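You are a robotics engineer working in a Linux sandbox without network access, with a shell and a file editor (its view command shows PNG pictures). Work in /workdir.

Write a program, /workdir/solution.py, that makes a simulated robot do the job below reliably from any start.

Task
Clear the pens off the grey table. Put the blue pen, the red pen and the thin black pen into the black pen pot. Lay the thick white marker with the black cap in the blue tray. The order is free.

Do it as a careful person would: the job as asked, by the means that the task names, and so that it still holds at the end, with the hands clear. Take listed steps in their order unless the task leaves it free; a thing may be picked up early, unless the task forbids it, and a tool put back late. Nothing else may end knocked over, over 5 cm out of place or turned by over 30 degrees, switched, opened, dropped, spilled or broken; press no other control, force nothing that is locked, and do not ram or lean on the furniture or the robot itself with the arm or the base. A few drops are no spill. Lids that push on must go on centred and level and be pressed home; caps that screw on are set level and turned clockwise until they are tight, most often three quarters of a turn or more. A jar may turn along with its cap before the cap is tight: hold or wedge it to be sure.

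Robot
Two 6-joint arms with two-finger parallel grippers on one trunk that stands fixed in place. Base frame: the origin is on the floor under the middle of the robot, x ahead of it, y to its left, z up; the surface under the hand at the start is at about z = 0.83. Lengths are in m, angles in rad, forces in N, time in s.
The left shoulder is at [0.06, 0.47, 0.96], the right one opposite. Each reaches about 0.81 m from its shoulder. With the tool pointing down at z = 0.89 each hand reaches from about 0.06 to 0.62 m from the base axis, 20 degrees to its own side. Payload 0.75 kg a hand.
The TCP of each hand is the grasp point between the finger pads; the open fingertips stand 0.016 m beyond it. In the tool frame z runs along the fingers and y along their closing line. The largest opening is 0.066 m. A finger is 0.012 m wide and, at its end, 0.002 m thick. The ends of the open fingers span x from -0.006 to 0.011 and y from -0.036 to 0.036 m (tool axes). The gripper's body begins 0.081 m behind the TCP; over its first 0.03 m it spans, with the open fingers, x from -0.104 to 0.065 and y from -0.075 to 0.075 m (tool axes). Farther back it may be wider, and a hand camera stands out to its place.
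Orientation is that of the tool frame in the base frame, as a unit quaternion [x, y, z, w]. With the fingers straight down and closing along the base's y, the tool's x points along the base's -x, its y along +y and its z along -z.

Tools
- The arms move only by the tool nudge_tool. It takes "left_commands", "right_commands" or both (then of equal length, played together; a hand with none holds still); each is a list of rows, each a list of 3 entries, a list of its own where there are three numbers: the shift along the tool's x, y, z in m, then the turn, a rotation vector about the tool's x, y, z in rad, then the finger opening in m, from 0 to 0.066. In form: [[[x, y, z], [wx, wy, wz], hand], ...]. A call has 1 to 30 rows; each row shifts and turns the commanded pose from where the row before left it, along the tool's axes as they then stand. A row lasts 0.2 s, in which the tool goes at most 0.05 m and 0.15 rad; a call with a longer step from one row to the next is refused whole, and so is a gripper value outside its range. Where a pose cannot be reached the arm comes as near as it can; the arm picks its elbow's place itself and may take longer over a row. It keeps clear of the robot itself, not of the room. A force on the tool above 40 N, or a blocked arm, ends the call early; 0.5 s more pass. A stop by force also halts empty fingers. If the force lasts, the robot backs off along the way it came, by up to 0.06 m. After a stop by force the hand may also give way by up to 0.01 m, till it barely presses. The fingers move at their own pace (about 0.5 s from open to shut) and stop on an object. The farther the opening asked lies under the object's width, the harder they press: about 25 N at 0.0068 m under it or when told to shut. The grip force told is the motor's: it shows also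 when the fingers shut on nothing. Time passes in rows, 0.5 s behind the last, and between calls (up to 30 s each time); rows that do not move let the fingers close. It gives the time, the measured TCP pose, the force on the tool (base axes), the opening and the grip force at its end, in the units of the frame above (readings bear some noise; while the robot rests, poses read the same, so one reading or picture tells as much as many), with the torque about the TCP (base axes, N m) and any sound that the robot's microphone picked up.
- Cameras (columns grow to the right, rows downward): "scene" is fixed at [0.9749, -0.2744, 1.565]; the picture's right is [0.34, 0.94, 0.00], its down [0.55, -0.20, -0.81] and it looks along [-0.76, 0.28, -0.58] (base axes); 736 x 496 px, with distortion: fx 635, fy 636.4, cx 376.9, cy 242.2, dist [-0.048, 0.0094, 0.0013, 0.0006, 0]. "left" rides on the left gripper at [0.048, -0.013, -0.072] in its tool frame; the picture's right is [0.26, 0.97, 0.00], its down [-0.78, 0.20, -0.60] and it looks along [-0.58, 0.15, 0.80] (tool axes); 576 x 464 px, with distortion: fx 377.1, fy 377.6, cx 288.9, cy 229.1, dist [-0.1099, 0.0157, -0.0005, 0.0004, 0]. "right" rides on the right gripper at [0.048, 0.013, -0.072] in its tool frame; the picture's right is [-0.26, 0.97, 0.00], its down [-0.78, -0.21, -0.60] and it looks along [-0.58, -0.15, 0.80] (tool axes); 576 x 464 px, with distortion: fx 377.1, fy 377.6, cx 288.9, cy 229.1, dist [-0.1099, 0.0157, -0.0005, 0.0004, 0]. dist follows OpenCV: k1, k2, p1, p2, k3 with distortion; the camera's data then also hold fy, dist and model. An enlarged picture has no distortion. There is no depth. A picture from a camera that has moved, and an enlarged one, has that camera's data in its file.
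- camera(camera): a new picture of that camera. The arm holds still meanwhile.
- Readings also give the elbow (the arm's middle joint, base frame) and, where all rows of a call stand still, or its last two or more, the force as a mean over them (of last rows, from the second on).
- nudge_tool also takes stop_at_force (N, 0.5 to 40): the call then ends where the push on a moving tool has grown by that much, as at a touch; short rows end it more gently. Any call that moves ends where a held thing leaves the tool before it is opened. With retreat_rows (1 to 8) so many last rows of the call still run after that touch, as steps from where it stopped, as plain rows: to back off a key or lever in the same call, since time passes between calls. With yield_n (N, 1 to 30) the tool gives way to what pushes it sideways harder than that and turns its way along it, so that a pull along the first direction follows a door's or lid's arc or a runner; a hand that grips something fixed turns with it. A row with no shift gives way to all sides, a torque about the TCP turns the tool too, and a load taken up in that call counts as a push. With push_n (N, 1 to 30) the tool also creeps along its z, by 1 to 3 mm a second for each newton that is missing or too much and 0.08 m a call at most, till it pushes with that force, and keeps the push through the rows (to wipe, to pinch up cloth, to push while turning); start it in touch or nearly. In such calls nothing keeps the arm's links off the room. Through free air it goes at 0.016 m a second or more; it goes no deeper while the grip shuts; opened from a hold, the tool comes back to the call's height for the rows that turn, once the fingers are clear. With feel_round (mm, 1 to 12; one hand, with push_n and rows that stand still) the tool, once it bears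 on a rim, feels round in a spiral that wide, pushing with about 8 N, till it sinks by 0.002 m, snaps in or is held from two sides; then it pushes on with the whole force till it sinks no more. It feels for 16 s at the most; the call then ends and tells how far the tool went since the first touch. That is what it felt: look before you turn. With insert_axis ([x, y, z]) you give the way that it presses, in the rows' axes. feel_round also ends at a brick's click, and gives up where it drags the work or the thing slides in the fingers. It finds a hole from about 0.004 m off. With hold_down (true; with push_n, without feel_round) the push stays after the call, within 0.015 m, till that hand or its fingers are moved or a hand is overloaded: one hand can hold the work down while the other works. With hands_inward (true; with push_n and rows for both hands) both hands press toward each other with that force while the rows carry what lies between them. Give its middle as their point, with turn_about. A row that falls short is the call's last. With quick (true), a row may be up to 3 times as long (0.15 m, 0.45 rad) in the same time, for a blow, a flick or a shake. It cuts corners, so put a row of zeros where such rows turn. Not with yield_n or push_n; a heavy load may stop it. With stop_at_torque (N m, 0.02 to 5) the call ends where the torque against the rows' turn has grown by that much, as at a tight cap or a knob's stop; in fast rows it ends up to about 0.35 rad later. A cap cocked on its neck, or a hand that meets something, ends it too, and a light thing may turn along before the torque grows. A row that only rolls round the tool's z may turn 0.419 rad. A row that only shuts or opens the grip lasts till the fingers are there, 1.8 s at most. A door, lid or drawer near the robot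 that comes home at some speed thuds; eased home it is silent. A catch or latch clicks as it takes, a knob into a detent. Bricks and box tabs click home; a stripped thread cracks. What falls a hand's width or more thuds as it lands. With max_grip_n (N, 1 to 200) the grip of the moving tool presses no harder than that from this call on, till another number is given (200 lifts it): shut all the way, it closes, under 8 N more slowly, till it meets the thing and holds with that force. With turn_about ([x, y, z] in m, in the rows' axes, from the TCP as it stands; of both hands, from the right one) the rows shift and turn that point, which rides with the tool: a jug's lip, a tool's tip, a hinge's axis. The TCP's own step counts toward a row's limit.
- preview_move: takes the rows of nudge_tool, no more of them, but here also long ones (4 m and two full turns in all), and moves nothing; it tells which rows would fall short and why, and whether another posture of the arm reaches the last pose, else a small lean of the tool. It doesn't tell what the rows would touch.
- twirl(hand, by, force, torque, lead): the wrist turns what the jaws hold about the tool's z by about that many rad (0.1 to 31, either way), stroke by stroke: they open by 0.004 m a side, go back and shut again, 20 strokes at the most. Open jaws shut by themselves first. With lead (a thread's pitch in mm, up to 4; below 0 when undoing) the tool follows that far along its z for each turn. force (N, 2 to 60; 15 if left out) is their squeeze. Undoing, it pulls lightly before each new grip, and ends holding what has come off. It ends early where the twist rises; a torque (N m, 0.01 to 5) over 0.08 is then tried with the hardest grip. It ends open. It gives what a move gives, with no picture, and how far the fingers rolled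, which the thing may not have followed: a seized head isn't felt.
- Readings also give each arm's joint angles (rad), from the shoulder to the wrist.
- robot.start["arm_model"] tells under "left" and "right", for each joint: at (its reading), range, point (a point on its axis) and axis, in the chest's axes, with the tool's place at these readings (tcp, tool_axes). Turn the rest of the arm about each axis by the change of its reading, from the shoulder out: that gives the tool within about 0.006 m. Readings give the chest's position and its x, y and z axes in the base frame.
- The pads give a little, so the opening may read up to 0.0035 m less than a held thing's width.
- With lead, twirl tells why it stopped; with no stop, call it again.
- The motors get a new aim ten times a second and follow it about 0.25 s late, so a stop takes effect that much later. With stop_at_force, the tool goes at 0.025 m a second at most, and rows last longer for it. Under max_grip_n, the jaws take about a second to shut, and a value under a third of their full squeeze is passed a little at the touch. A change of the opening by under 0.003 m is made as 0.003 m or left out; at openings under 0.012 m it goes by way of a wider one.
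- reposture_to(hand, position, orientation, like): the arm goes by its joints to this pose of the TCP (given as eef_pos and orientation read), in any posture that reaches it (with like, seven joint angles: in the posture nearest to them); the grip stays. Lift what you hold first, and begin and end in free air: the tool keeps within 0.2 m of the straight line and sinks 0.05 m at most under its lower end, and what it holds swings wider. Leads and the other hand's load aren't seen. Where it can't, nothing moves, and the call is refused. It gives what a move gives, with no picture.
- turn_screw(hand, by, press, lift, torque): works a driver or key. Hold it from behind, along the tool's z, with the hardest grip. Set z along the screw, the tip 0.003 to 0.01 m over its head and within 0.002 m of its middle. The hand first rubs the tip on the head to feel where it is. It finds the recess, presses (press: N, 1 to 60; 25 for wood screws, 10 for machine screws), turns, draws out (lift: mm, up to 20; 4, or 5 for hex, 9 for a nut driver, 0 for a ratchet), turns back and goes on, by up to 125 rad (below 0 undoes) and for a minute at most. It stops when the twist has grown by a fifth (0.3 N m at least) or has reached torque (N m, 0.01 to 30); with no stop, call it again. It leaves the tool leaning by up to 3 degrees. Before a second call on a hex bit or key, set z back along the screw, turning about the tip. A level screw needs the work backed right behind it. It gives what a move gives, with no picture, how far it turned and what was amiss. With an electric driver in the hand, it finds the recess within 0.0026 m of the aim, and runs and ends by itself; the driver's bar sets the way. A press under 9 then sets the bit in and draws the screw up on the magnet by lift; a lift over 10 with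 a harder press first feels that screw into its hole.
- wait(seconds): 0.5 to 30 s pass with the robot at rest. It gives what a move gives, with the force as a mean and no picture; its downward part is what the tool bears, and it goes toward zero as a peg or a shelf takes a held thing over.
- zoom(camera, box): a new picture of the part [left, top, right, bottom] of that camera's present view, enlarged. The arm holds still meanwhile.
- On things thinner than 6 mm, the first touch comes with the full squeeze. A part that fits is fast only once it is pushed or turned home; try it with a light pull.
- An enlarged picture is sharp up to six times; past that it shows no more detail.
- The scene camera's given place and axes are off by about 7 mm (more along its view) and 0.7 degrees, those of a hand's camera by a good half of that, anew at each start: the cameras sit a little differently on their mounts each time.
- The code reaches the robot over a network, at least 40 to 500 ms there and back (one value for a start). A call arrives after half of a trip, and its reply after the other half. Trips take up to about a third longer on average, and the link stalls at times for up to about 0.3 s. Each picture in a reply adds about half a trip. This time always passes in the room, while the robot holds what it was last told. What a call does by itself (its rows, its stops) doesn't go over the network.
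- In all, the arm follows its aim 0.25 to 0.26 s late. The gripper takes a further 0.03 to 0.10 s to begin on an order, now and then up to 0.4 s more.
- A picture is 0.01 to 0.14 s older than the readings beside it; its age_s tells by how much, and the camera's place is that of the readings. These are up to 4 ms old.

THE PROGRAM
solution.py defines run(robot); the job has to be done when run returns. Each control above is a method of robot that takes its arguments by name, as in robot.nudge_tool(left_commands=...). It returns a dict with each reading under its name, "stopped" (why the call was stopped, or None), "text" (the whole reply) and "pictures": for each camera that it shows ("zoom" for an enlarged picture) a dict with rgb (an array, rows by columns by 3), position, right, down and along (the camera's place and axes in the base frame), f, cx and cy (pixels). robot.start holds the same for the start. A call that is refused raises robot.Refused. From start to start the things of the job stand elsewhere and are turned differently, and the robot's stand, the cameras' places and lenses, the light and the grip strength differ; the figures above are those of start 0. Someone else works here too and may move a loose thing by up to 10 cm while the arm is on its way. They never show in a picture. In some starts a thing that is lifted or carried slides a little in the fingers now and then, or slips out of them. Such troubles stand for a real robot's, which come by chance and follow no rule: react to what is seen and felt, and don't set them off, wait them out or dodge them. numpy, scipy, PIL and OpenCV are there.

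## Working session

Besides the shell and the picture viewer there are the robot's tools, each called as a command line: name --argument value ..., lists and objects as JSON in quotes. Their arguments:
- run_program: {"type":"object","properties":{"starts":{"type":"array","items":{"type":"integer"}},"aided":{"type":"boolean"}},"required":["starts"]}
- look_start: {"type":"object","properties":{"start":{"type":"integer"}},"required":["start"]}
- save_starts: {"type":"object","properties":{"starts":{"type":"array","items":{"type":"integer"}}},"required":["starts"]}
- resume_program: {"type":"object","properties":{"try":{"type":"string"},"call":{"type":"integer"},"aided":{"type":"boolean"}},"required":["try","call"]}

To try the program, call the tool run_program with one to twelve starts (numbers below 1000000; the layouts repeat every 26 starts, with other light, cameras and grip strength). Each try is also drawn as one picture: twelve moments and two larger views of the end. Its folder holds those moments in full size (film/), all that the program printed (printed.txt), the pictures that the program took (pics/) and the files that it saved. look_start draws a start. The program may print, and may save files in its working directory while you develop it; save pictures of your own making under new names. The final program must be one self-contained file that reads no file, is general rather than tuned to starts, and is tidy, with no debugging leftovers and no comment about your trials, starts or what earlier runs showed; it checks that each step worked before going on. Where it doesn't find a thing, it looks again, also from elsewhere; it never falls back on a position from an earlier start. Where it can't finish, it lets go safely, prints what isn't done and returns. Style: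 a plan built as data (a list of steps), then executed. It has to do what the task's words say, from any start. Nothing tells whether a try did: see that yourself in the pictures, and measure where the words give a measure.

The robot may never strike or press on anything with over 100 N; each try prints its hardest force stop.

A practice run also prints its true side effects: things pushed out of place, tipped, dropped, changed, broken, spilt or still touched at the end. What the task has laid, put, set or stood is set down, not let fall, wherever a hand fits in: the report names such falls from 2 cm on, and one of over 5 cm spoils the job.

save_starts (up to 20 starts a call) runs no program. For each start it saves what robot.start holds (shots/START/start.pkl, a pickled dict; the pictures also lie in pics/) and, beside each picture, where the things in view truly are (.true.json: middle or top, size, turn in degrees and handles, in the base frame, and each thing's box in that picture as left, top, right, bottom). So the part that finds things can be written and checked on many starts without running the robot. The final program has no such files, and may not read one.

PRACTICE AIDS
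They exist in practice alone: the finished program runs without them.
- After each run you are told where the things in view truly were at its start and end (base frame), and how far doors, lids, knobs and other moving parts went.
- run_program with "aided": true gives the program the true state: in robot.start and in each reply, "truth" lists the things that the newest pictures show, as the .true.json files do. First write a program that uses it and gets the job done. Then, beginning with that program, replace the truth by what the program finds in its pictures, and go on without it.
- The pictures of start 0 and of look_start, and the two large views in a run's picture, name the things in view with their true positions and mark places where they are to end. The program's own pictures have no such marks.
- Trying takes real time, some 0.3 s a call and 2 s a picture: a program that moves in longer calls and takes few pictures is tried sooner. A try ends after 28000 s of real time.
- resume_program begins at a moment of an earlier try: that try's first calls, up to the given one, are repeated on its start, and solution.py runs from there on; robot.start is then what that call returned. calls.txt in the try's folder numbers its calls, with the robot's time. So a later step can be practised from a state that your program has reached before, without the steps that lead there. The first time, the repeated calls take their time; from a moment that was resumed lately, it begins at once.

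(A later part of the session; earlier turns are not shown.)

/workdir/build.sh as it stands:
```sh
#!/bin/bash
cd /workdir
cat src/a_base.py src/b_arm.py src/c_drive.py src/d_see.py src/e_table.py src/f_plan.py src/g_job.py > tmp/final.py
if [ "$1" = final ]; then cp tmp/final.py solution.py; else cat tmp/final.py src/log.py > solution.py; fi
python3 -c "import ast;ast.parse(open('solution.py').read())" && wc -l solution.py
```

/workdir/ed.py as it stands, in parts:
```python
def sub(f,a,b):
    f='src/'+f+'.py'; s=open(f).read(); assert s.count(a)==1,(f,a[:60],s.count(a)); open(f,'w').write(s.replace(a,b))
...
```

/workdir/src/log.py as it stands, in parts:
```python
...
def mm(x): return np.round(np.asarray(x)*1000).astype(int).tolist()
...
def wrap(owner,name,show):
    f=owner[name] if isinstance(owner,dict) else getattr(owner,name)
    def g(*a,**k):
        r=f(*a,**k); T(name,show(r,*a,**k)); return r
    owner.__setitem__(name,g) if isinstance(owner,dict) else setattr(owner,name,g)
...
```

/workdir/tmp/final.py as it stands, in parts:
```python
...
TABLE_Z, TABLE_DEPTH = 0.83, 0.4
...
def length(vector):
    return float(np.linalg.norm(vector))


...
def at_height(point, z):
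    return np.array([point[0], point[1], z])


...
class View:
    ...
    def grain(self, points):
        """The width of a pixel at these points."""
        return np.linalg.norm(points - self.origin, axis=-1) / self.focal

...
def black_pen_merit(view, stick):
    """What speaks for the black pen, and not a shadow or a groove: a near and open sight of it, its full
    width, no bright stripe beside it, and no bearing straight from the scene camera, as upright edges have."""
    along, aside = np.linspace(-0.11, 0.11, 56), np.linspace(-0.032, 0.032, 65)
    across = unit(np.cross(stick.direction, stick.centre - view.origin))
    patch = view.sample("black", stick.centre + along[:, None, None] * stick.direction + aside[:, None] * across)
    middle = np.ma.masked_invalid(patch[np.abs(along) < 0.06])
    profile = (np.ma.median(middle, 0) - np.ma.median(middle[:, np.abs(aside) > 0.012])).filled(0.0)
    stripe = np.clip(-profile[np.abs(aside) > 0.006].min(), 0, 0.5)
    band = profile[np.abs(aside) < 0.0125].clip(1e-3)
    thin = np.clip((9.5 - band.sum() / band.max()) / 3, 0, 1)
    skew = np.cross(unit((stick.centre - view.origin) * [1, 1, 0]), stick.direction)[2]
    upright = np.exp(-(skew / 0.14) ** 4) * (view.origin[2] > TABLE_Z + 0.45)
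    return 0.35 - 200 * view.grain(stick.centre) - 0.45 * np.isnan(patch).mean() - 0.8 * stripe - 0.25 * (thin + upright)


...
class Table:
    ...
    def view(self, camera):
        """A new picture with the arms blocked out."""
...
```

```bash
cd /workdir && cat src/g_job.py
```

```text
# ---------------------------------------------------------------- the job

class Job:
    """The moves of the task. Each raises Trouble where its own check fails."""

    def __init__(self, robot):
        self.robot = robot
        self.arms = {side: Arm(robot, side) for side in SHOULDER}
        left, right = self.arms.values()
        left.partner, right.partner = right, left
        self.table = Table(robot, self.arms)
        self.parking = {side: choose_parking(side, self.table.scene.origin) for side in SHOULDER}
        self.held = None  # The grasp by which a stick is being held.
        self.failed_grasps = []

    # ---- getting about

    def gaps(self, arm, joints):
        """How far a posture keeps from the fixtures, the pot, the table with its low things and the other
        arm; and how far a held pen would keep from the pot, had it swung down between the fingers."""
        balls = arm_balls(arm.side, joints, arm.opening, arm.load)
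        swung = balls
        if arm.load is not None and self.held.stick.kind != MARKER:
            swung = self.held.swung_down(*forward(arm.side, joints)[:2])
        return np.array([self.table.gap(balls[:-10]), self.table.gap_to_pot(balls),
                         np.min(balls[:, 2] - balls[:, 3]) - TABLE_Z - TRAY_HEIGHT,
                         gap_between(balls, arm.partner.balls()) - 0.02, self.table.gap_to_pot(swung) + 0.015])

    def travel(self, arm, tcp, axes):
        """Go to a pose by a clear way. What is held is carried low and over the table, in case it slips."""
        start, goal = arm.posture(), inverse(arm.side, tcp, axes, slack=0.1)
        if goal is None:
            raise Trouble(f"the {arm.side} arm can't reach there")
        ways = ((0.0, way) for way in joint_ways(start, goal))
        if arm.load is not None:
            middle, safe_x = self.held.middle(), self.table.middle_x()

            def risk(way):
                places = np.array([at + turn @ middle for at, turn, _ in (forward(arm.side, joints) for joints in way)])
                exposure = (1 + (places[1:, 2] - TABLE_Z) / 0.1) * (1 + ((places[1:, 0] - safe_x) / 0.08) ** 2)
                return exposure @ np.linalg.norm(np.diff(places, axis=0), axis=1)

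            ways = sorted(((risk(way[::6] + way[-1:]), way) for way in (
                *joint_ways(start, goal), *bowed_ways(arm.side, start, goal, middle, safe_x))), key=lambda way: way[0])
        arm.swing(route(ways, lambda joints: self.gaps(arm, joints)))

    def park(self, *arms):
        for arm in arms or self.arms.values():
            place, axes = self.parking[arm.side]
            if length(arm.aim[0] - place) > 0.001:
                self.travel(arm, place, axes)

    def nearer_arm(self, point):
        """The arm on the point's side, with the other one out of its way."""
        arm = self.arms["left" if point[1] > 0 else "right"]
        self.park(arm.partner)
        return arm

    def point_camera(self, arm, point, distance, facing, hindrance=lambda balls: 0.0):
        if arm.load is not None:
            raise Trouble(f"the {arm.side} hand is not free")
        arm.opening = FULL_OPENING
        self.travel(arm, *choose_vantage(
            arm.side, point, distance, facing,
            lambda joints: (5 * shortfall(self.gaps(arm, joints).min(), 0.035)
                            + hindrance(arm_balls(arm.side, joints, arm.opening)))))

    # ---- finding and taking

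    def search(self, kind):
        """Find a stick, and the pot and the tray: by the scene camera, else by the hands' cameras.
        Returns the stick or None, and whether the scene camera found it."""
        table = self.table
        self.park()
        last = table.sticks.get(kind)
        found = table.survey("scene").get(kind)
        by_scene = found is not None
        spots = [np.array([table.middle_x(), y, TABLE_Z]) for y in (0.3, -0.28, 0.0)]
        spots = [spot for spot in (last and last.centre, table.pot) if spot is not None] + spots
        looks = list(product((0.0, np.pi / 2), spots))
        while looks and not (found and table.tray and table.pot is not None):
            turn, spot = looks.pop(0)
            arm = self.nearer_arm(spot)
            self.point_camera(arm, at_height(spot, TABLE_Z), 0.4, bearing(table.scene.origin - spot) + turn)
            seen = table.survey(arm.side)
            found = found or seen.get(kind)
        return found, by_scene

    def look_closely(self, kind):
        """Find the stick, look at it with the hand that will take it, and return the grasp."""
        table = self.table
        stick, by_scene = self.search(kind)
        if stick is None or table.pot is None or kind == MARKER and table.tray is None:
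            raise Trouble(f"the {kind.name} or its place was not found")
        grasp = choose_grasp(table, stick, self.failed_grasps)
        for _ in range(4):
            arm, known = self.arms[grasp.side], [table.pot, table.tray, *table.sticks.values()]
            self.park(arm.partner)
            self.point_camera(arm, stick.centre, 0.23, grasp.azimuth)
            close = table.survey(arm.side).get(kind)
            if close is None:
                table.ghosts.append(stick)
                self.failed_grasps.append(grasp)
                raise Trouble(f"the {kind.name} is not where it was seen")
            if by_scene:
                table.calibrate(stick, close, known)
            former, grasp = grasp, choose_grasp(table, close, self.failed_grasps, favoured=grasp)
            if alike(former, grasp) and length(close.centre - stick.centre) < 0.05:
                break
            stick, by_scene = close, False
        return grasp

    def straddle(self, arm, grasp):
        """Bring the open fingers down to the table on both sides of the stick."""
        kind, (tcp, axes) = grasp.stick.kind, grasp.pose()
        self.travel(arm, tcp - 0.09 * axes[:, 2], axes)
        arm.line(tcp - 0.03 * axes[:, 2])
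        seen = self.table.track(arm, grasp.stick, trust=1.0)
        if seen is None:
            raise Trouble(f"the {kind.name} is no longer in front of the fingers")
        grasp.stick = seen
        for _ in range(3):
            tcp, axes = grasp.pose()
            tcp = tcp + (axes - arm.axes) @ PINCH
            arm.home_in(tcp + 0.016 * UP)
            arm.home_in(tcp + 0.009 * UP)
            arm.feel_down(tcp[2])
            arm.ease_off(0.0015 if kind == MARKER or grasp.room_to_edge(self.table) < 0.004 else None)
            grasp.stick = self.table.track(arm, grasp.stick, trust=4.0) or grasp.stick
            offset = grasp.stick.centre - arm.tcp - arm.axes @ PINCH
            reach, aside = offset @ grasp.along(), offset @ np.cross(UP, grasp.along())
            if abs(aside) < grasp.opening / 2 - kind.radius - 0.002 and abs(reach - grasp.reach) < 0.014:
                grasp.reach = reach
                return
            arm.shift(0.03 * UP)
        raise Trouble(f"the fingers don't get round the {kind.name}")

    def take(self, kind):
        if self.held:
            raise Trouble(f"the {self.held.stick.kind.name} is still in the hand")
        grasp = self.look_closely(kind)
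        self.failed_grasps.append(grasp)
        arm = self.arms[grasp.side]
        self.park(arm.partner)
        arm.opening = grasp.opening
        self.straddle(arm, grasp)
        self.held, arm.load = grasp, grasp.load()
        arm.set_fingers(0.0)
        self.check_hold(least=1.2)
        arm.home_in(arm.tcp - 0.03 * arm.axes[:, 2] + 0.06 * UP)
        self.check_hold()
        self.failed_grasps.pop()
        self.table.sticks.pop(kind, None)

    def still_holding(self, least=0.7):
        """Whether the fingers stand about as far apart as the stick is thick, by least times its
        radius or more. If not, they are opened."""
        if self.held:
            radius = self.held.stick.kind.radius
            if not least * radius < self.arms[self.held.side].width < 2 * radius + 0.005:
                self.let_go(self.held.opening)
        return self.held is not None

    def check_hold(self, least=0.7):
        name = self.held.stick.kind.name
        if not self.still_holding(least):
            raise Trouble(f"the {name} is not between the fingers")

    def let_go(self, opening):
        arm = self.arms[self.held.side]
        self.held = arm.load = None
        arm.set_fingers(opening)

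    def set_down(self, tcp, axes):
        """Lower the held stick until it lies at this pose of the hand, and let go of it."""
        arm, kind = self.arms[self.held.side], self.held.stick.kind
        arm.line(tcp + 0.025 * UP, axes)
        arm.home_in(tcp + 0.011 * UP)
        arm.feel_down(tcp[2], margin=0.014)
        arm.ease_off()
        self.let_go(2 * kind.radius + 0.012)
        arm.shift(0.03 * UP)
        arm.rise(0.08)

    def deliver(self, delivery):
        """Bring the held stick to its place; begin again from above as long as it is still held."""
        grasp = self.held
        while True:
            try:
                return delivery(self.arms[grasp.side])
            except Trouble as trouble:
                grasp.setbacks += 1
                if not self.still_holding() or grasp.setbacks == 6:
                    raise
                print(f"Beginning again with the {grasp.stick.kind.name}: {trouble}.")
                self.clear_hands()

    # ---- the marker

    def lay_marker(self):
        self.take(MARKER)
        self.deliver(self.lay_in_tray)
        marker, _ = self.search(MARKER)
        if marker is None or not self.table.in_tray(marker):
            raise Trouble("the marker does not lie in the tray")
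        self.table.placed.add(MARKER)

    def lay_in_tray(self, arm):
        table, grasp = self.table, self.held

        def pose():
            _, axes = level_axes(arm.side, table.tray, grasp.tilt)
            resting = at_height(table.tray.centre, TABLE_Z + TRAY_FLOOR + MARKER_RADIUS)
            return resting - axes @ held_point(grasp.tilt, grasp.reach), axes

        tcp, axes = pose()
        self.travel(arm, tcp + 0.15 * UP, axes)
        from_afar = fit_tray(table.view("scene"))
        table.tray = fit_tray(table.view(arm.side)) or from_afar or table.tray
        tcp, axes = pose()
        self.travel(arm, tcp + 0.045 * UP, axes)
        now = fit_tray(table.view("scene"), former=from_afar)
        if now and from_afar and length(now.centre - from_afar.centre) > 0.02:
            table.tray = now
            raise Trouble("the tray has been moved")
        self.check_hold()
        self.set_down(tcp, axes)

    # ---- the pens

    def pot_pen(self, kind):
        self.park()
        before = self.table.view("scene")
        self.take(kind)
        try:
            self.deliver(self.stand_in_pot)
        except Trouble:
            left_the_hand = self.held is None
            self.recover()
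            self.table.pot = None  # It has to be seen anew.
            if not (left_the_hand and self.landed_in_pot(kind, before)):
                raise
        self.table.placed.add(kind)

    def landed_in_pot(self, kind, before):
        """Whether something new leans in the pot since an earlier view, and the pen is nowhere else."""
        table = self.table
        now = table.view("scene")
        now.note_change(before)
        table.pot = fit_pot(now)
        if table.pot is None or leaning_pen_score(now, table.pot) < 0.5:
            return False
        table.pot_filled = True
        return self.search(kind)[0] is None

    def watch_pot(self, observer, before):
        """Views of the pot with what has changed since before, each shifted so that the pot stands
        where it is taken to be; and the places where the views themselves show it."""
        table = self.table
        views = table.pot_views(observer.side)
        places = [fit_pot(view, table.pot) for view in views]
        shown = [entry for entry in zip(views, before, places) if entry[2] is not None]
        if not shown:
            table.survey("scene", pens=[])
            raise Trouble("the pot is not to be seen")
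        if np.mean([length((place - table.pot)[:2]) for _, _, place in shown]) > 0.035:
            table.pot = at_height(shown[-1][2], TABLE_Z)
            raise Trouble("the pot is not where it was")
        for view, earlier, place in shown:
            view.note_change(earlier)
            view.origin = view.origin + table.pot - place
        return [view for view, _, _ in shown], places

    def check_pot_stayed(self, observer, places):
        table = self.table
        now = [fit_pot(view, table.pot) for view in table.pot_views(observer.side)]
        shifts = [(new - old) * [1, 1, 0] for new, old in zip(now, places) if new is not None and old is not None]
        if shifts and min(map(length, shifts)) > 0.02:
            table.pot = table.pot + np.mean(shifts, 0)
            raise Trouble("the pot has been moved")

    def post_observer(self, arm):
        """Point the free hand's camera at the pot, from another side after repeated setbacks. It keeps
        clear of the holding hand's way down, and out of the scene camera's sight if it can."""
        table = self.table
        way_down = np.vstack([arm.balls() - [0, 0, drop, 0] for drop in (0.1, 0.2)])
        sight = np.column_stack([np.linspace(table.pot + PEN_HOVER * UP, table.scene.origin, 30), np.full(30, 0.03)])
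        facing = bearing(-arm.axes[:, 2])
        if self.held.setbacks > 1:
            facing = bearing(table.pot - SHOULDER[arm.partner.side]) + (-1) ** self.held.setbacks * 0.6
        self.point_camera(arm.partner, table.pot + 0.1 * UP, 0.4, facing,
                          lambda balls: (5 * shortfall(gap_between(balls, way_down), 0.06)
                                         + 0.7 * (gap_between(balls, sight) < 0)))
        self.robot.wait(seconds=0.5)

    def sight_tip(self, arm, views):
        """Where the views show the held pen's lower tip. The first clear view tells whether it has swung."""
        grasp = self.held
        pinch, hang = arm.tcp + arm.axes @ PINCH, grasp.reach + PEN_LENGTH / 2
        sightings = [fit_hanging_pen(view, pinch, arm.axes, grasp.slant(), hang) for view in views]
        best = next((sighting for sighting in sightings if sighting.match > 0.75), None)
        swing = max(grasp.swing + (best.swing if best else 0.0), 0.0)  # Its weight swings it one way only.
        if abs(swing - grasp.swing) > 0.2:
            grasp.swing = swing
            arm.load = grasp.load()
            raise Trouble("the pen has swung round between the fingers")
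        sightings = [sighting for sighting in sightings if sighting.match > 0.55 and abs(sighting.swing) < 0.5]
        if not sightings:
            raise Trouble("the held pen is not seen where it should hang")
        return locate_tip(arm.tcp + arm.axes @ held_point(grasp.slant(), hang), sightings)

    def stand_in_pot(self, arm):
        table, grasp, observer = self.table, self.held, arm.partner
        _, axes = upright_axes(arm.side, table.pot, grasp.slant())
        tip = held_point(grasp.slant(), grasp.reach + PEN_LENGTH / 2)
        upward = axes @ unit(PINCH - tip)

        def tcp_for(height):
            """The TCP that brings the tip to this height, on a way down along the pen's own lean."""
            return (at_height(table.pot, TABLE_Z + height) - axes @ tip
                    + upward * [1, 1, 0] * (height - POT_HEIGHT) * 0.7)

        self.park(observer)
        self.travel(arm, tcp_for(PEN_HIGH), axes)
        self.post_observer(arm)
        before = table.pot_views(observer.side)
        arm.home_in(tcp_for(PEN_HOVER), step=0.015)
        self.check_hold()
        views, places = self.watch_pot(observer, before)
        error = self.sight_tip(arm, views) - (arm.tcp + axes @ tip)
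        lowest = at_height(error, min(error[2], 0.0))  # The tip is taken to hang as low as it may.
        arm.home_in(at_height(tcp_for(PEN_HOVER) - error, arm.tcp[2]))
        self.lower_pen(arm, lambda height: tcp_for(height) - lowest, abs(error[2]))
        self.check_pot_stayed(observer, places)
        self.check_hold()
        self.let_go(0.026)
        table.pot_filled = True
        arm.shift(0.02 * UP - 0.07 * axes[:, 2])
        arm.rise(0.05)
        self.park(arm)
        if max(leaning_pen_score(view, table.pot) for view in self.watch_pot(observer, before)[0]) < 0.5:
            raise Trouble("the pen is not seen standing in the pot")
        if self.lies_about(table.glimpse(observer.side, grasp.stick.kind)):
            raise Trouble("the pen lies beside the pot")

    def lower_pen(self, arm, tcp_for, doubt_in_height):
        """Lower the pen's tip to the pot's floor, which it may meet later by the doubt in its height."""
        pushes = []
        for height in (0.12, 0.1, 0.085, 0.07, 0.055, 0.04, 0.026, 0.014):
            arm.home_in(tcp_for(height), step=0.012)
            pushes.append(max(arm.push, 4.0))
            if arm.push > np.median(pushes) + 6:
                break
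        else:
            arm.feel_down(tcp_for(POT_FLOOR - doubt_in_height / 2)[2], margin=0.016 + doubt_in_height / 2)
        if arm.tcp[2] > tcp_for(0.035)[2]:
            raise Trouble("the pen doesn't go into the pot")
        arm.ease_off()

    # ---- keeping order

    def clear_hands(self):
        """Raise the hands, with what they hold, above all that stands on the table."""
        for arm in self.arms.values():
            balls = arm.balls()[:-10]
            lacking = TABLE_Z + 0.15 - np.min(balls[:, 2] - balls[:, 3])
            if lacking > 0:
                arm.rise(lacking + 0.01)

    def recover(self):
        """After trouble: lay what is held back where it was taken, and get the hands out of the way.
        It comes down backward from high up, so that a stick that hangs is drawn level by the table."""
        for height in (0.14, 0.1, 0.06):
            try:
                holding = self.still_holding()
                self.clear_hands()
                if holding:
                    arm, (tcp, axes) = self.arms[self.held.side], self.held.pose()
                    self.failed_grasps.append(self.held)
                    self.park(arm.partner)
                    self.travel(arm, tcp + height * (UP + 0.25 * self.held.along()), axes)
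                    self.set_down(tcp, axes)
                return self.park()
            except (Trouble, self.robot.Refused) as trouble:
                print(f"Could not clear the hands: {trouble}.")

    def lies_about(self, stick):
        """Whether a stick that was glimpsed is borne out by a look from close by, away from its place."""
        if stick is None or self.table.in_tray(stick):
            return False
        arm = self.nearer_arm(stick.centre)
        self.point_camera(arm, stick.centre, 0.28, bearing(stick.centre - SHOULDER[arm.side]))
        close = self.table.glimpse(arm.side, stick.kind)
        return close is not None and close.score > 0.5 and not self.table.in_tray(close)

    def review(self):
        """Look over the table with the hands clear, and strike off what is not in its place after all."""
        self.park()
        for kind, stick in self.table.survey("scene", PENS).items():
            if kind in self.table.placed and stick.score > 0.55 and self.lies_about(stick):
                self.table.placed.discard(kind)
        self.park()


@dataclass
class Step:
    text: str
    kind: Kind
    action: Callable


def make_plan(job):
    """The marker first; then the pens, the nearest to the pot first, while that is still empty."""
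    table = job.table

    def distance(kind):
        known = kind in table.sticks and table.pot is not None
        return length(table.sticks[kind].centre - table.pot) if known else np.inf

    return [Step("lay the marker in the blue tray", MARKER, job.lay_marker)] + [
        Step(f"put the {kind.name} into the pen pot", kind, lambda kind=kind: job.pot_pen(kind))
        for kind in sorted(PENS, key=distance)]


def run(robot):
    job = Job(robot)

    def attempt(text, action):
        try:
            action()
        except (Trouble, robot.Refused) as trouble:
            print(f"Could not {text}: {trouble}.")
            job.recover()

    attempt("look over the table", job.review)
    plan = pending = make_plan(job)
    for _ in range(6):
        for step in pending:
            attempt(step.text, step.action)
        attempt("look over the table", job.review)
        pending = [step for step in plan if step.kind not in job.table.placed]
        if not pending:
            break
    print("Not done: " + "; ".join(step.text for step in pending) + "." if pending else "Done.")
```

```bash
cd /workdir && sed -n 112,205p src/d_see.py; cat src/log.py; cat ck.py; awk 'length>120{print FILENAME": "FNR": "length}' src/*.py
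```

```text
def camera_offset(view, arm):
    """How far a hand's camera sits from its stated place, from the outline of the open fingers."""
    edges, outward = [], []
    for side in (1, -1):
        corners = finger_corners(arm.width, side)
        for first, normal in ((0, [-1, -side, 0]), (3, [1, side, 0])):
            edges += [corners[first] + (corners[first + 4] - corners[first]) * share
                      for share in np.linspace(0.03, 0.4, 10)]
            outward += [normal] * 10
    edges, outward = arm.tcp + np.array(edges) @ arm.axes.T, np.array(outward) @ arm.axes.T

    def score(offsets, slack):
        points, reach = edges - (offsets @ view.axes.T)[:, None], outward * (0.0004 + 0.0015 * slack)
        return (view.evidence("black", 0.6, points - reach, points + reach).mean(1)
                - 0.01 * np.sum((offsets / 0.003) ** 2, axis=1))

    offset, value = climb(score, np.zeros(3), np.full(3, 0.002))
    return arm.axes.T @ view.axes @ offset, value


# ---------------------------------------------------------------- finding pens and the marker

@dataclass(frozen=True)
class Kind:
    """A kind of stick. Places along it count from its middle toward the point or the cap."""
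    name: str
    length: float
    radius: float
    sections: tuple  # The barrel and the black part, each as (feature, full contrast, from, to).
    steps: tuple  # The barrel's feature ends sharply: (full contrast, at this place, and at this).


def pen_kind(colour, contrast, grip_contrast, last_step):
    return Kind(f"{colour} pen", PEN_LENGTH, PEN_RADIUS,
                ((colour, contrast, -0.060, 0.019), ("black", grip_contrast, 0.023, 0.053)),
                (contrast, -0.0625, last_step))


RED_PEN, BLUE_PEN = pen_kind("red", 0.5, 0.45, 0.021), pen_kind("blue", 0.5, 0.45, 0.021)
BLACK_PEN = pen_kind("black", 0.3, 0.3, 0.056)
MARKER = Kind("marker", MARKER_LENGTH, MARKER_RADIUS,
              (("white", 0.3, -0.058, 0.016), ("black", 0.6, 0.022, 0.064)), (1.0, -0.061, 0.019))
PENS = (RED_PEN, BLUE_PEN, BLACK_PEN)


@dataclass
class Stick:
    """A pen or the marker where it was seen."""
    kind: Kind
    centre: np.ndarray
    direction: np.ndarray
    score: float = 0.0

    def balls(self):
        along = np.linspace(-0.5, 0.5, 25)[:, None] * (self.kind.length - 2 * self.kind.radius)
        return np.column_stack([self.centre + along * self.direction, np.full(25, self.kind.radius)])

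    def lies_like(self, other, within):
        return length((self.centre - other.centre)[:2]) < within and abs(self.direction @ other.direction) > 0.985


def stick_score(view, kind, centres, directions, slack, spacing=0.004):
    """How well the picture shows such a stick at each pose: each section stands out from both
    its sides, the barrel ends where it should, and nothing of the sort goes on beyond the ends."""
    across = unit(np.cross(directions, centres - view.origin))
    facing = np.cross(directions, across) * kind.radius
    margin = (np.maximum(1.2 * view.grain(centres), 0.0012) + slack * 0.003)[:, None, None]
    inner = across[:, None] * np.maximum(kind.radius - margin, 0.2 * kind.radius)
    outer = across[:, None] * (kind.radius + 1.4 * margin)

    def axis(places, lift=0.0):
        return (centres + lift * facing)[:, None] + np.asarray(places)[:, None] * directions[:, None]

    barrel, black = (view.stands_out(feature, contrast, axis(np.linspace(a, b, int((b - a) / spacing) + 2)),
                                     inner, outer) for feature, contrast, a, b in kind.sections)
    steps, overrun = [], []
    for way, place, (feature, contrast, _, _) in zip((-1, 1), kind.steps[1:], kind.sections):
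        line = axis([place] * 6, 0.9) + across[:, None] * kind.radius * np.resize([-0.45, 0, 0.45], (6, 1))
        reach = way * directions[:, None] * (margin * np.repeat([1, 2], 3)[:, None] + slack * 0.002)
        steps.append(view.evidence(kind.sections[0][0], kind.steps[0], line - reach, line + reach).mean(1))
        beyond = axis(way * (kind.length / 2 + np.array([0.008, 0.016, 0.024]) + slack * 0.006))
        overrun.append(np.maximum(view.stands_out(feature, contrast, beyond, inner, outer) - UNKNOWN, 0))
    return (0.35 * barrel + 0.15 * black + 0.15 * np.minimum(barrel, black)
            + 0.2 * np.mean(steps, 0) + 0.15 * np.min(steps, 0) - 0.4 * np.sum(overrun, 0))


def clutter(view, kind, centres, directions):
    """The share of the ground round each pose that isn't plain."""
    half = kind.length / 2
    spots = [(along, side * (kind.radius + gap)) for along in np.linspace(-half, half, 7)
             for side in (1, -1) for gap in (0.011, 0.015, 0.02, 0.026)]
    spots += [(end * (half + gap), side) for end in (1, -1) for gap in (0.012, 0.025)
              for side in np.linspace(-0.016, 0.016, 9)]

# ---- development only
import pickle, traceback, sys, functools, time
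_out=open('trace.txt','w'); _print=print; _spy=None
def T(*a):
    _print('[%3d %5.1f]'%(len(_spy.log)-1,_spy.state['time_s']),*a,file=_out,flush=True)
def print(*a): T('>>>',*a); _print(*a)
def mm(x): return np.round(np.asarray(x)*1000).astype(int).tolist()
class Spy:
    def __init__(s,robot):
        s._r=robot; s.start=robot.start; s.Refused=robot.Refused; s.log=[]; s.state={}
        s.keep('start',{},robot.start)
    def keep(s,name,kw,r):
        if 'left_eef_pos' in r: s.state={k:v for k,v in r.items() if k not in('pictures','text','truth','arm_model')}
        pics={c:{**p,'rgb':cv2.imencode('.png',p['rgb'])[1]} for c,p in r.get('pictures',{}).items()}
        f=sys._getframe(); names=[]
        while f: names.append(f.f_code.co_name); f=f.f_back
        tag='/'.join(n for n in names[::-1] if n in vars(Job) and n[0]!='_' or n in('track','survey','feel_down','ease_off'))
        s.log.append(dict(name=name,tag=tag,kw={k:v for k,v in kw.items() if 'commands' not in k},state=s.state,pictures=pics,truth=r.get('truth'),text=r.get('text','')))
        for line in r.get('text','').split('\n'):
            if name=='nudge_tool' and not line.strip().startswith(('stops so','time_s','left','right','chest')): T('     text:',line[:200])
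    def __getattr__(s,name):
        f=getattr(s._r,name)
        def call(**kw):
            r=f(**kw); s.keep(name,kw,r); return r
        return call
def wrap(owner,name,show):
    f=owner[name] if isinstance(owner,dict) else getattr(owner,name)
    def g(*a,**k):
        r=f(*a,**k); T(name,show(r,*a,**k)); return r
    owner.__setitem__(name,g) if isinstance(owner,dict) else setattr(owner,name,g)
def S(s): return 'None' if s is None else '%s %s %.0f %.2f'%(s.kind.name[:4],mm(s.centre),np.degrees(bearing(s.direction)),s.score)
def keepstate(t): _spy.log[-1]['table']=dict(pot=t.pot,edge=t.edge,tray=t.tray and (t.tray.centre,t.tray.yaw),sticks={k.name:(s.centre,s.direction,s.score) for k,s in t.sticks.items()},placed=[k.name for k in t.placed],mounts=dict(t.mounts),scene_error=t.scene_error)
wrap(Table,'survey',lambda r,t,c,*a,**k:(keepstate(t),'%s | %s | pot %s tray %s edge %s'%(c,' | '.join(S(s) for s in r.values()),t.pot is not None and mm(t.pot),t.tray and mm(t.tray.centre[:2]),t.edge and mm(t.edge)))[1])
def _tr(r,t,arm,s,trust):
    keepstate(t); _spy.log[-1]['prior']=(s.kind.name,s.centre,s.direction)
    if r is None: return 'LOST'
    o=r.centre-arm.tcp-arm.axes@PINCH; d=r.direction*np.sign(r.direction@-arm.axes[:,0]); n=o-(o@d)*d
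    return '%s moved %s reach %d aside %d below %d'%(S(r),mm(r.centre-s.centre),mm(o@d),mm(o@np.cross(UP,d)),mm(-n[2]))
wrap(Table,'track',_tr)
wrap(Table,'calibrate',lambda r,t,*a:mm(t.scene_error))
wrap(globals(),'choose_grasp',lambda g,*a,**k:'%s az %.0f tilt %.0f roll %.0f reach %d open %d'%(g.side,np.degrees(g.azimuth),np.degrees(g.tilt),np.degrees(g.roll),mm(g.reach),mm(g.opening)))
wrap(globals(),'fit_hanging_pen',lambda r,*a:'tip %s swing %.0f match %.2f'%(mm(r.tip),np.degrees(r.swing),r.match))
wrap(globals(),'locate_tip',lambda r,e,s:'%d sightings, expected %s off %s'%(len(s),mm(e),mm(r-e)))
wrap(Job,'landed_in_pot',lambda r,*a:'%s'%r)
wrap(Job,'lies_about',lambda r,j,s:'%s %s'%(S(s),r))
wrap(globals(),'leaning_pen_score',lambda r,*a:'%.2f'%r)
wrap(Arm,'set_fingers',lambda r,a,o:'%d -> %.1f F %s'%(mm(o),a.width*1000,_spy.state[a.side+'_wrist_force']))
wrap(Arm,'feel_down',lambda r,a,e,**k:'dz %.1f lag %.1f F %s'%((a.tcp[2]-e)*1000,(a.tcp[2]-a.aim[0][2])*1000,_spy.state[a.side+'_wrist_force']))
_lg=Job.let_go
def _letgo(j,o):
    a=j.arms[j.held.side]; T('let_go at',mm(a.tcp),_spy.state[a.side+'_wrist_force'],'pot',mm(j.table.pot)); _lg(j,o)
Job.let_go=_letgo
_run=run
def run(robot):
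    global _spy
    _spy=Spy(robot)
    try: _run(_spy)
    except Exception: print(traceback.format_exc())
    finally: T('end'); _print('calls',len(_spy.log),'time',_spy.state['time_s']); pickle.dump(_spy.log,open('log.pkl','wb'))
"""summary per run dir: troubles + notable numbers"""
import sys,glob,re
for d in sorted(sum([glob.glob(f'runs/{int(r):03d}_*') for r in sys.argv[1:]],[])):
    L=open(d+'/trace.txt').read().split('\n'); out=[]
    for l in L:
        if '>>>' in l and 'Done.' not in l: out.append(l[:12]+l.split('>>>')[1][:150])
        if 'lies_about' in l and 'None' not in l and 'mark' not in l: out.append(l[:100])
    print(d[5:],L[-2][:12]); [print('    ',o) for o in out]
src/d_see.py: 226: 121
src/log.py: 18: 125
src/log.py: 19: 170
src/log.py: 21: 139
src/log.py: 32: 131
src/log.py: 33: 267
src/log.py: 34: 221
src/log.py: 42: 191
src/log.py: 49: 144
src/log.py: 60: 124
src/x_aided.py: 12: 154
src/x_aided.py: 19: 152
src/x_aided.py: 25: 124
src/x_aided.py: 26: 124
src/x_aided.py: 37: 135
src/x_aided.py: 42: 122
src/x_aided.py: 61: 152
src/x_aided.py: 71: 198
src/x_aided.py: 75: 141
src/x_aided.py: 77: 141
src/x_aided.py: 79: 136
src/x_aided.py: 82: 122
src/x_aided.py: 84: 136
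src/x_aided.py: 85: 160
src/x_aided.py: 87: 139
src/x_aided.py: 91: 140
src/x_aided.py: 94: 126
src/x_aided.py: 96: 143
src/x_aided.py: 97: 165
src/x_aided.py: 102: 148
```

```bash
cd /workdir && cp -r src tmp/src_v3 && cat ed.py && python3 - <<'E'
from ed import *
sub('g_job','''        if np.mean([length((place - table.pot)[:2]) for _, _, place in shown]) > 0.035:
            table.pot = at_height(shown[-1][2], TABLE_Z)
''','''        misses = [length((place - table.pot)[:2]) / play
                  for place, play in zip(places, (0.06, 0.03)) if place is not None]
        if np.mean(misses) > 1 and min(misses) > 0.4:
            table.pot = at_height(shown[-1][2], TABLE_Z)
''')
sub('d_see','''    return 0.35 - 200 * view.grain(stick.centre) - 0.45 * np.isnan(patch).mean() - 0.8 * stripe - 0.25 * (thin + upright)
''','''    hidden = np.isnan(patch).mean()
    return 0.35 - 200 * view.grain(stick.centre) - 0.45 * hidden - 0.8 * stripe - 0.25 * (thin + upright)
''')
sub('log','''wrap(Job,'landed_in_pot',''','''wrap(Job,'watch_pot',lambda r,j,*a:' '.join('None' if p is None else str(mm((p-j.table.pot)[:2])) for p in r[1]))
wrap(Job,'landed_in_pot',''')
E
./build.sh
```

```text
def sub(f,a,b):
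    f='src/'+f+'.py'; s=open(f).read(); assert s.count(a)==1,(f,a[:60],s.count(a)); open(f,'w').write(s.replace(a,b))
def between(f,a,b,new):
    f='src/'+f+'.py'; s=open(f).read(); i=s.index(a); j=s.index(b,i) if b else len(s); open(f,'w').write(s[:i]+new+s[j:])
1624 solution.py
```

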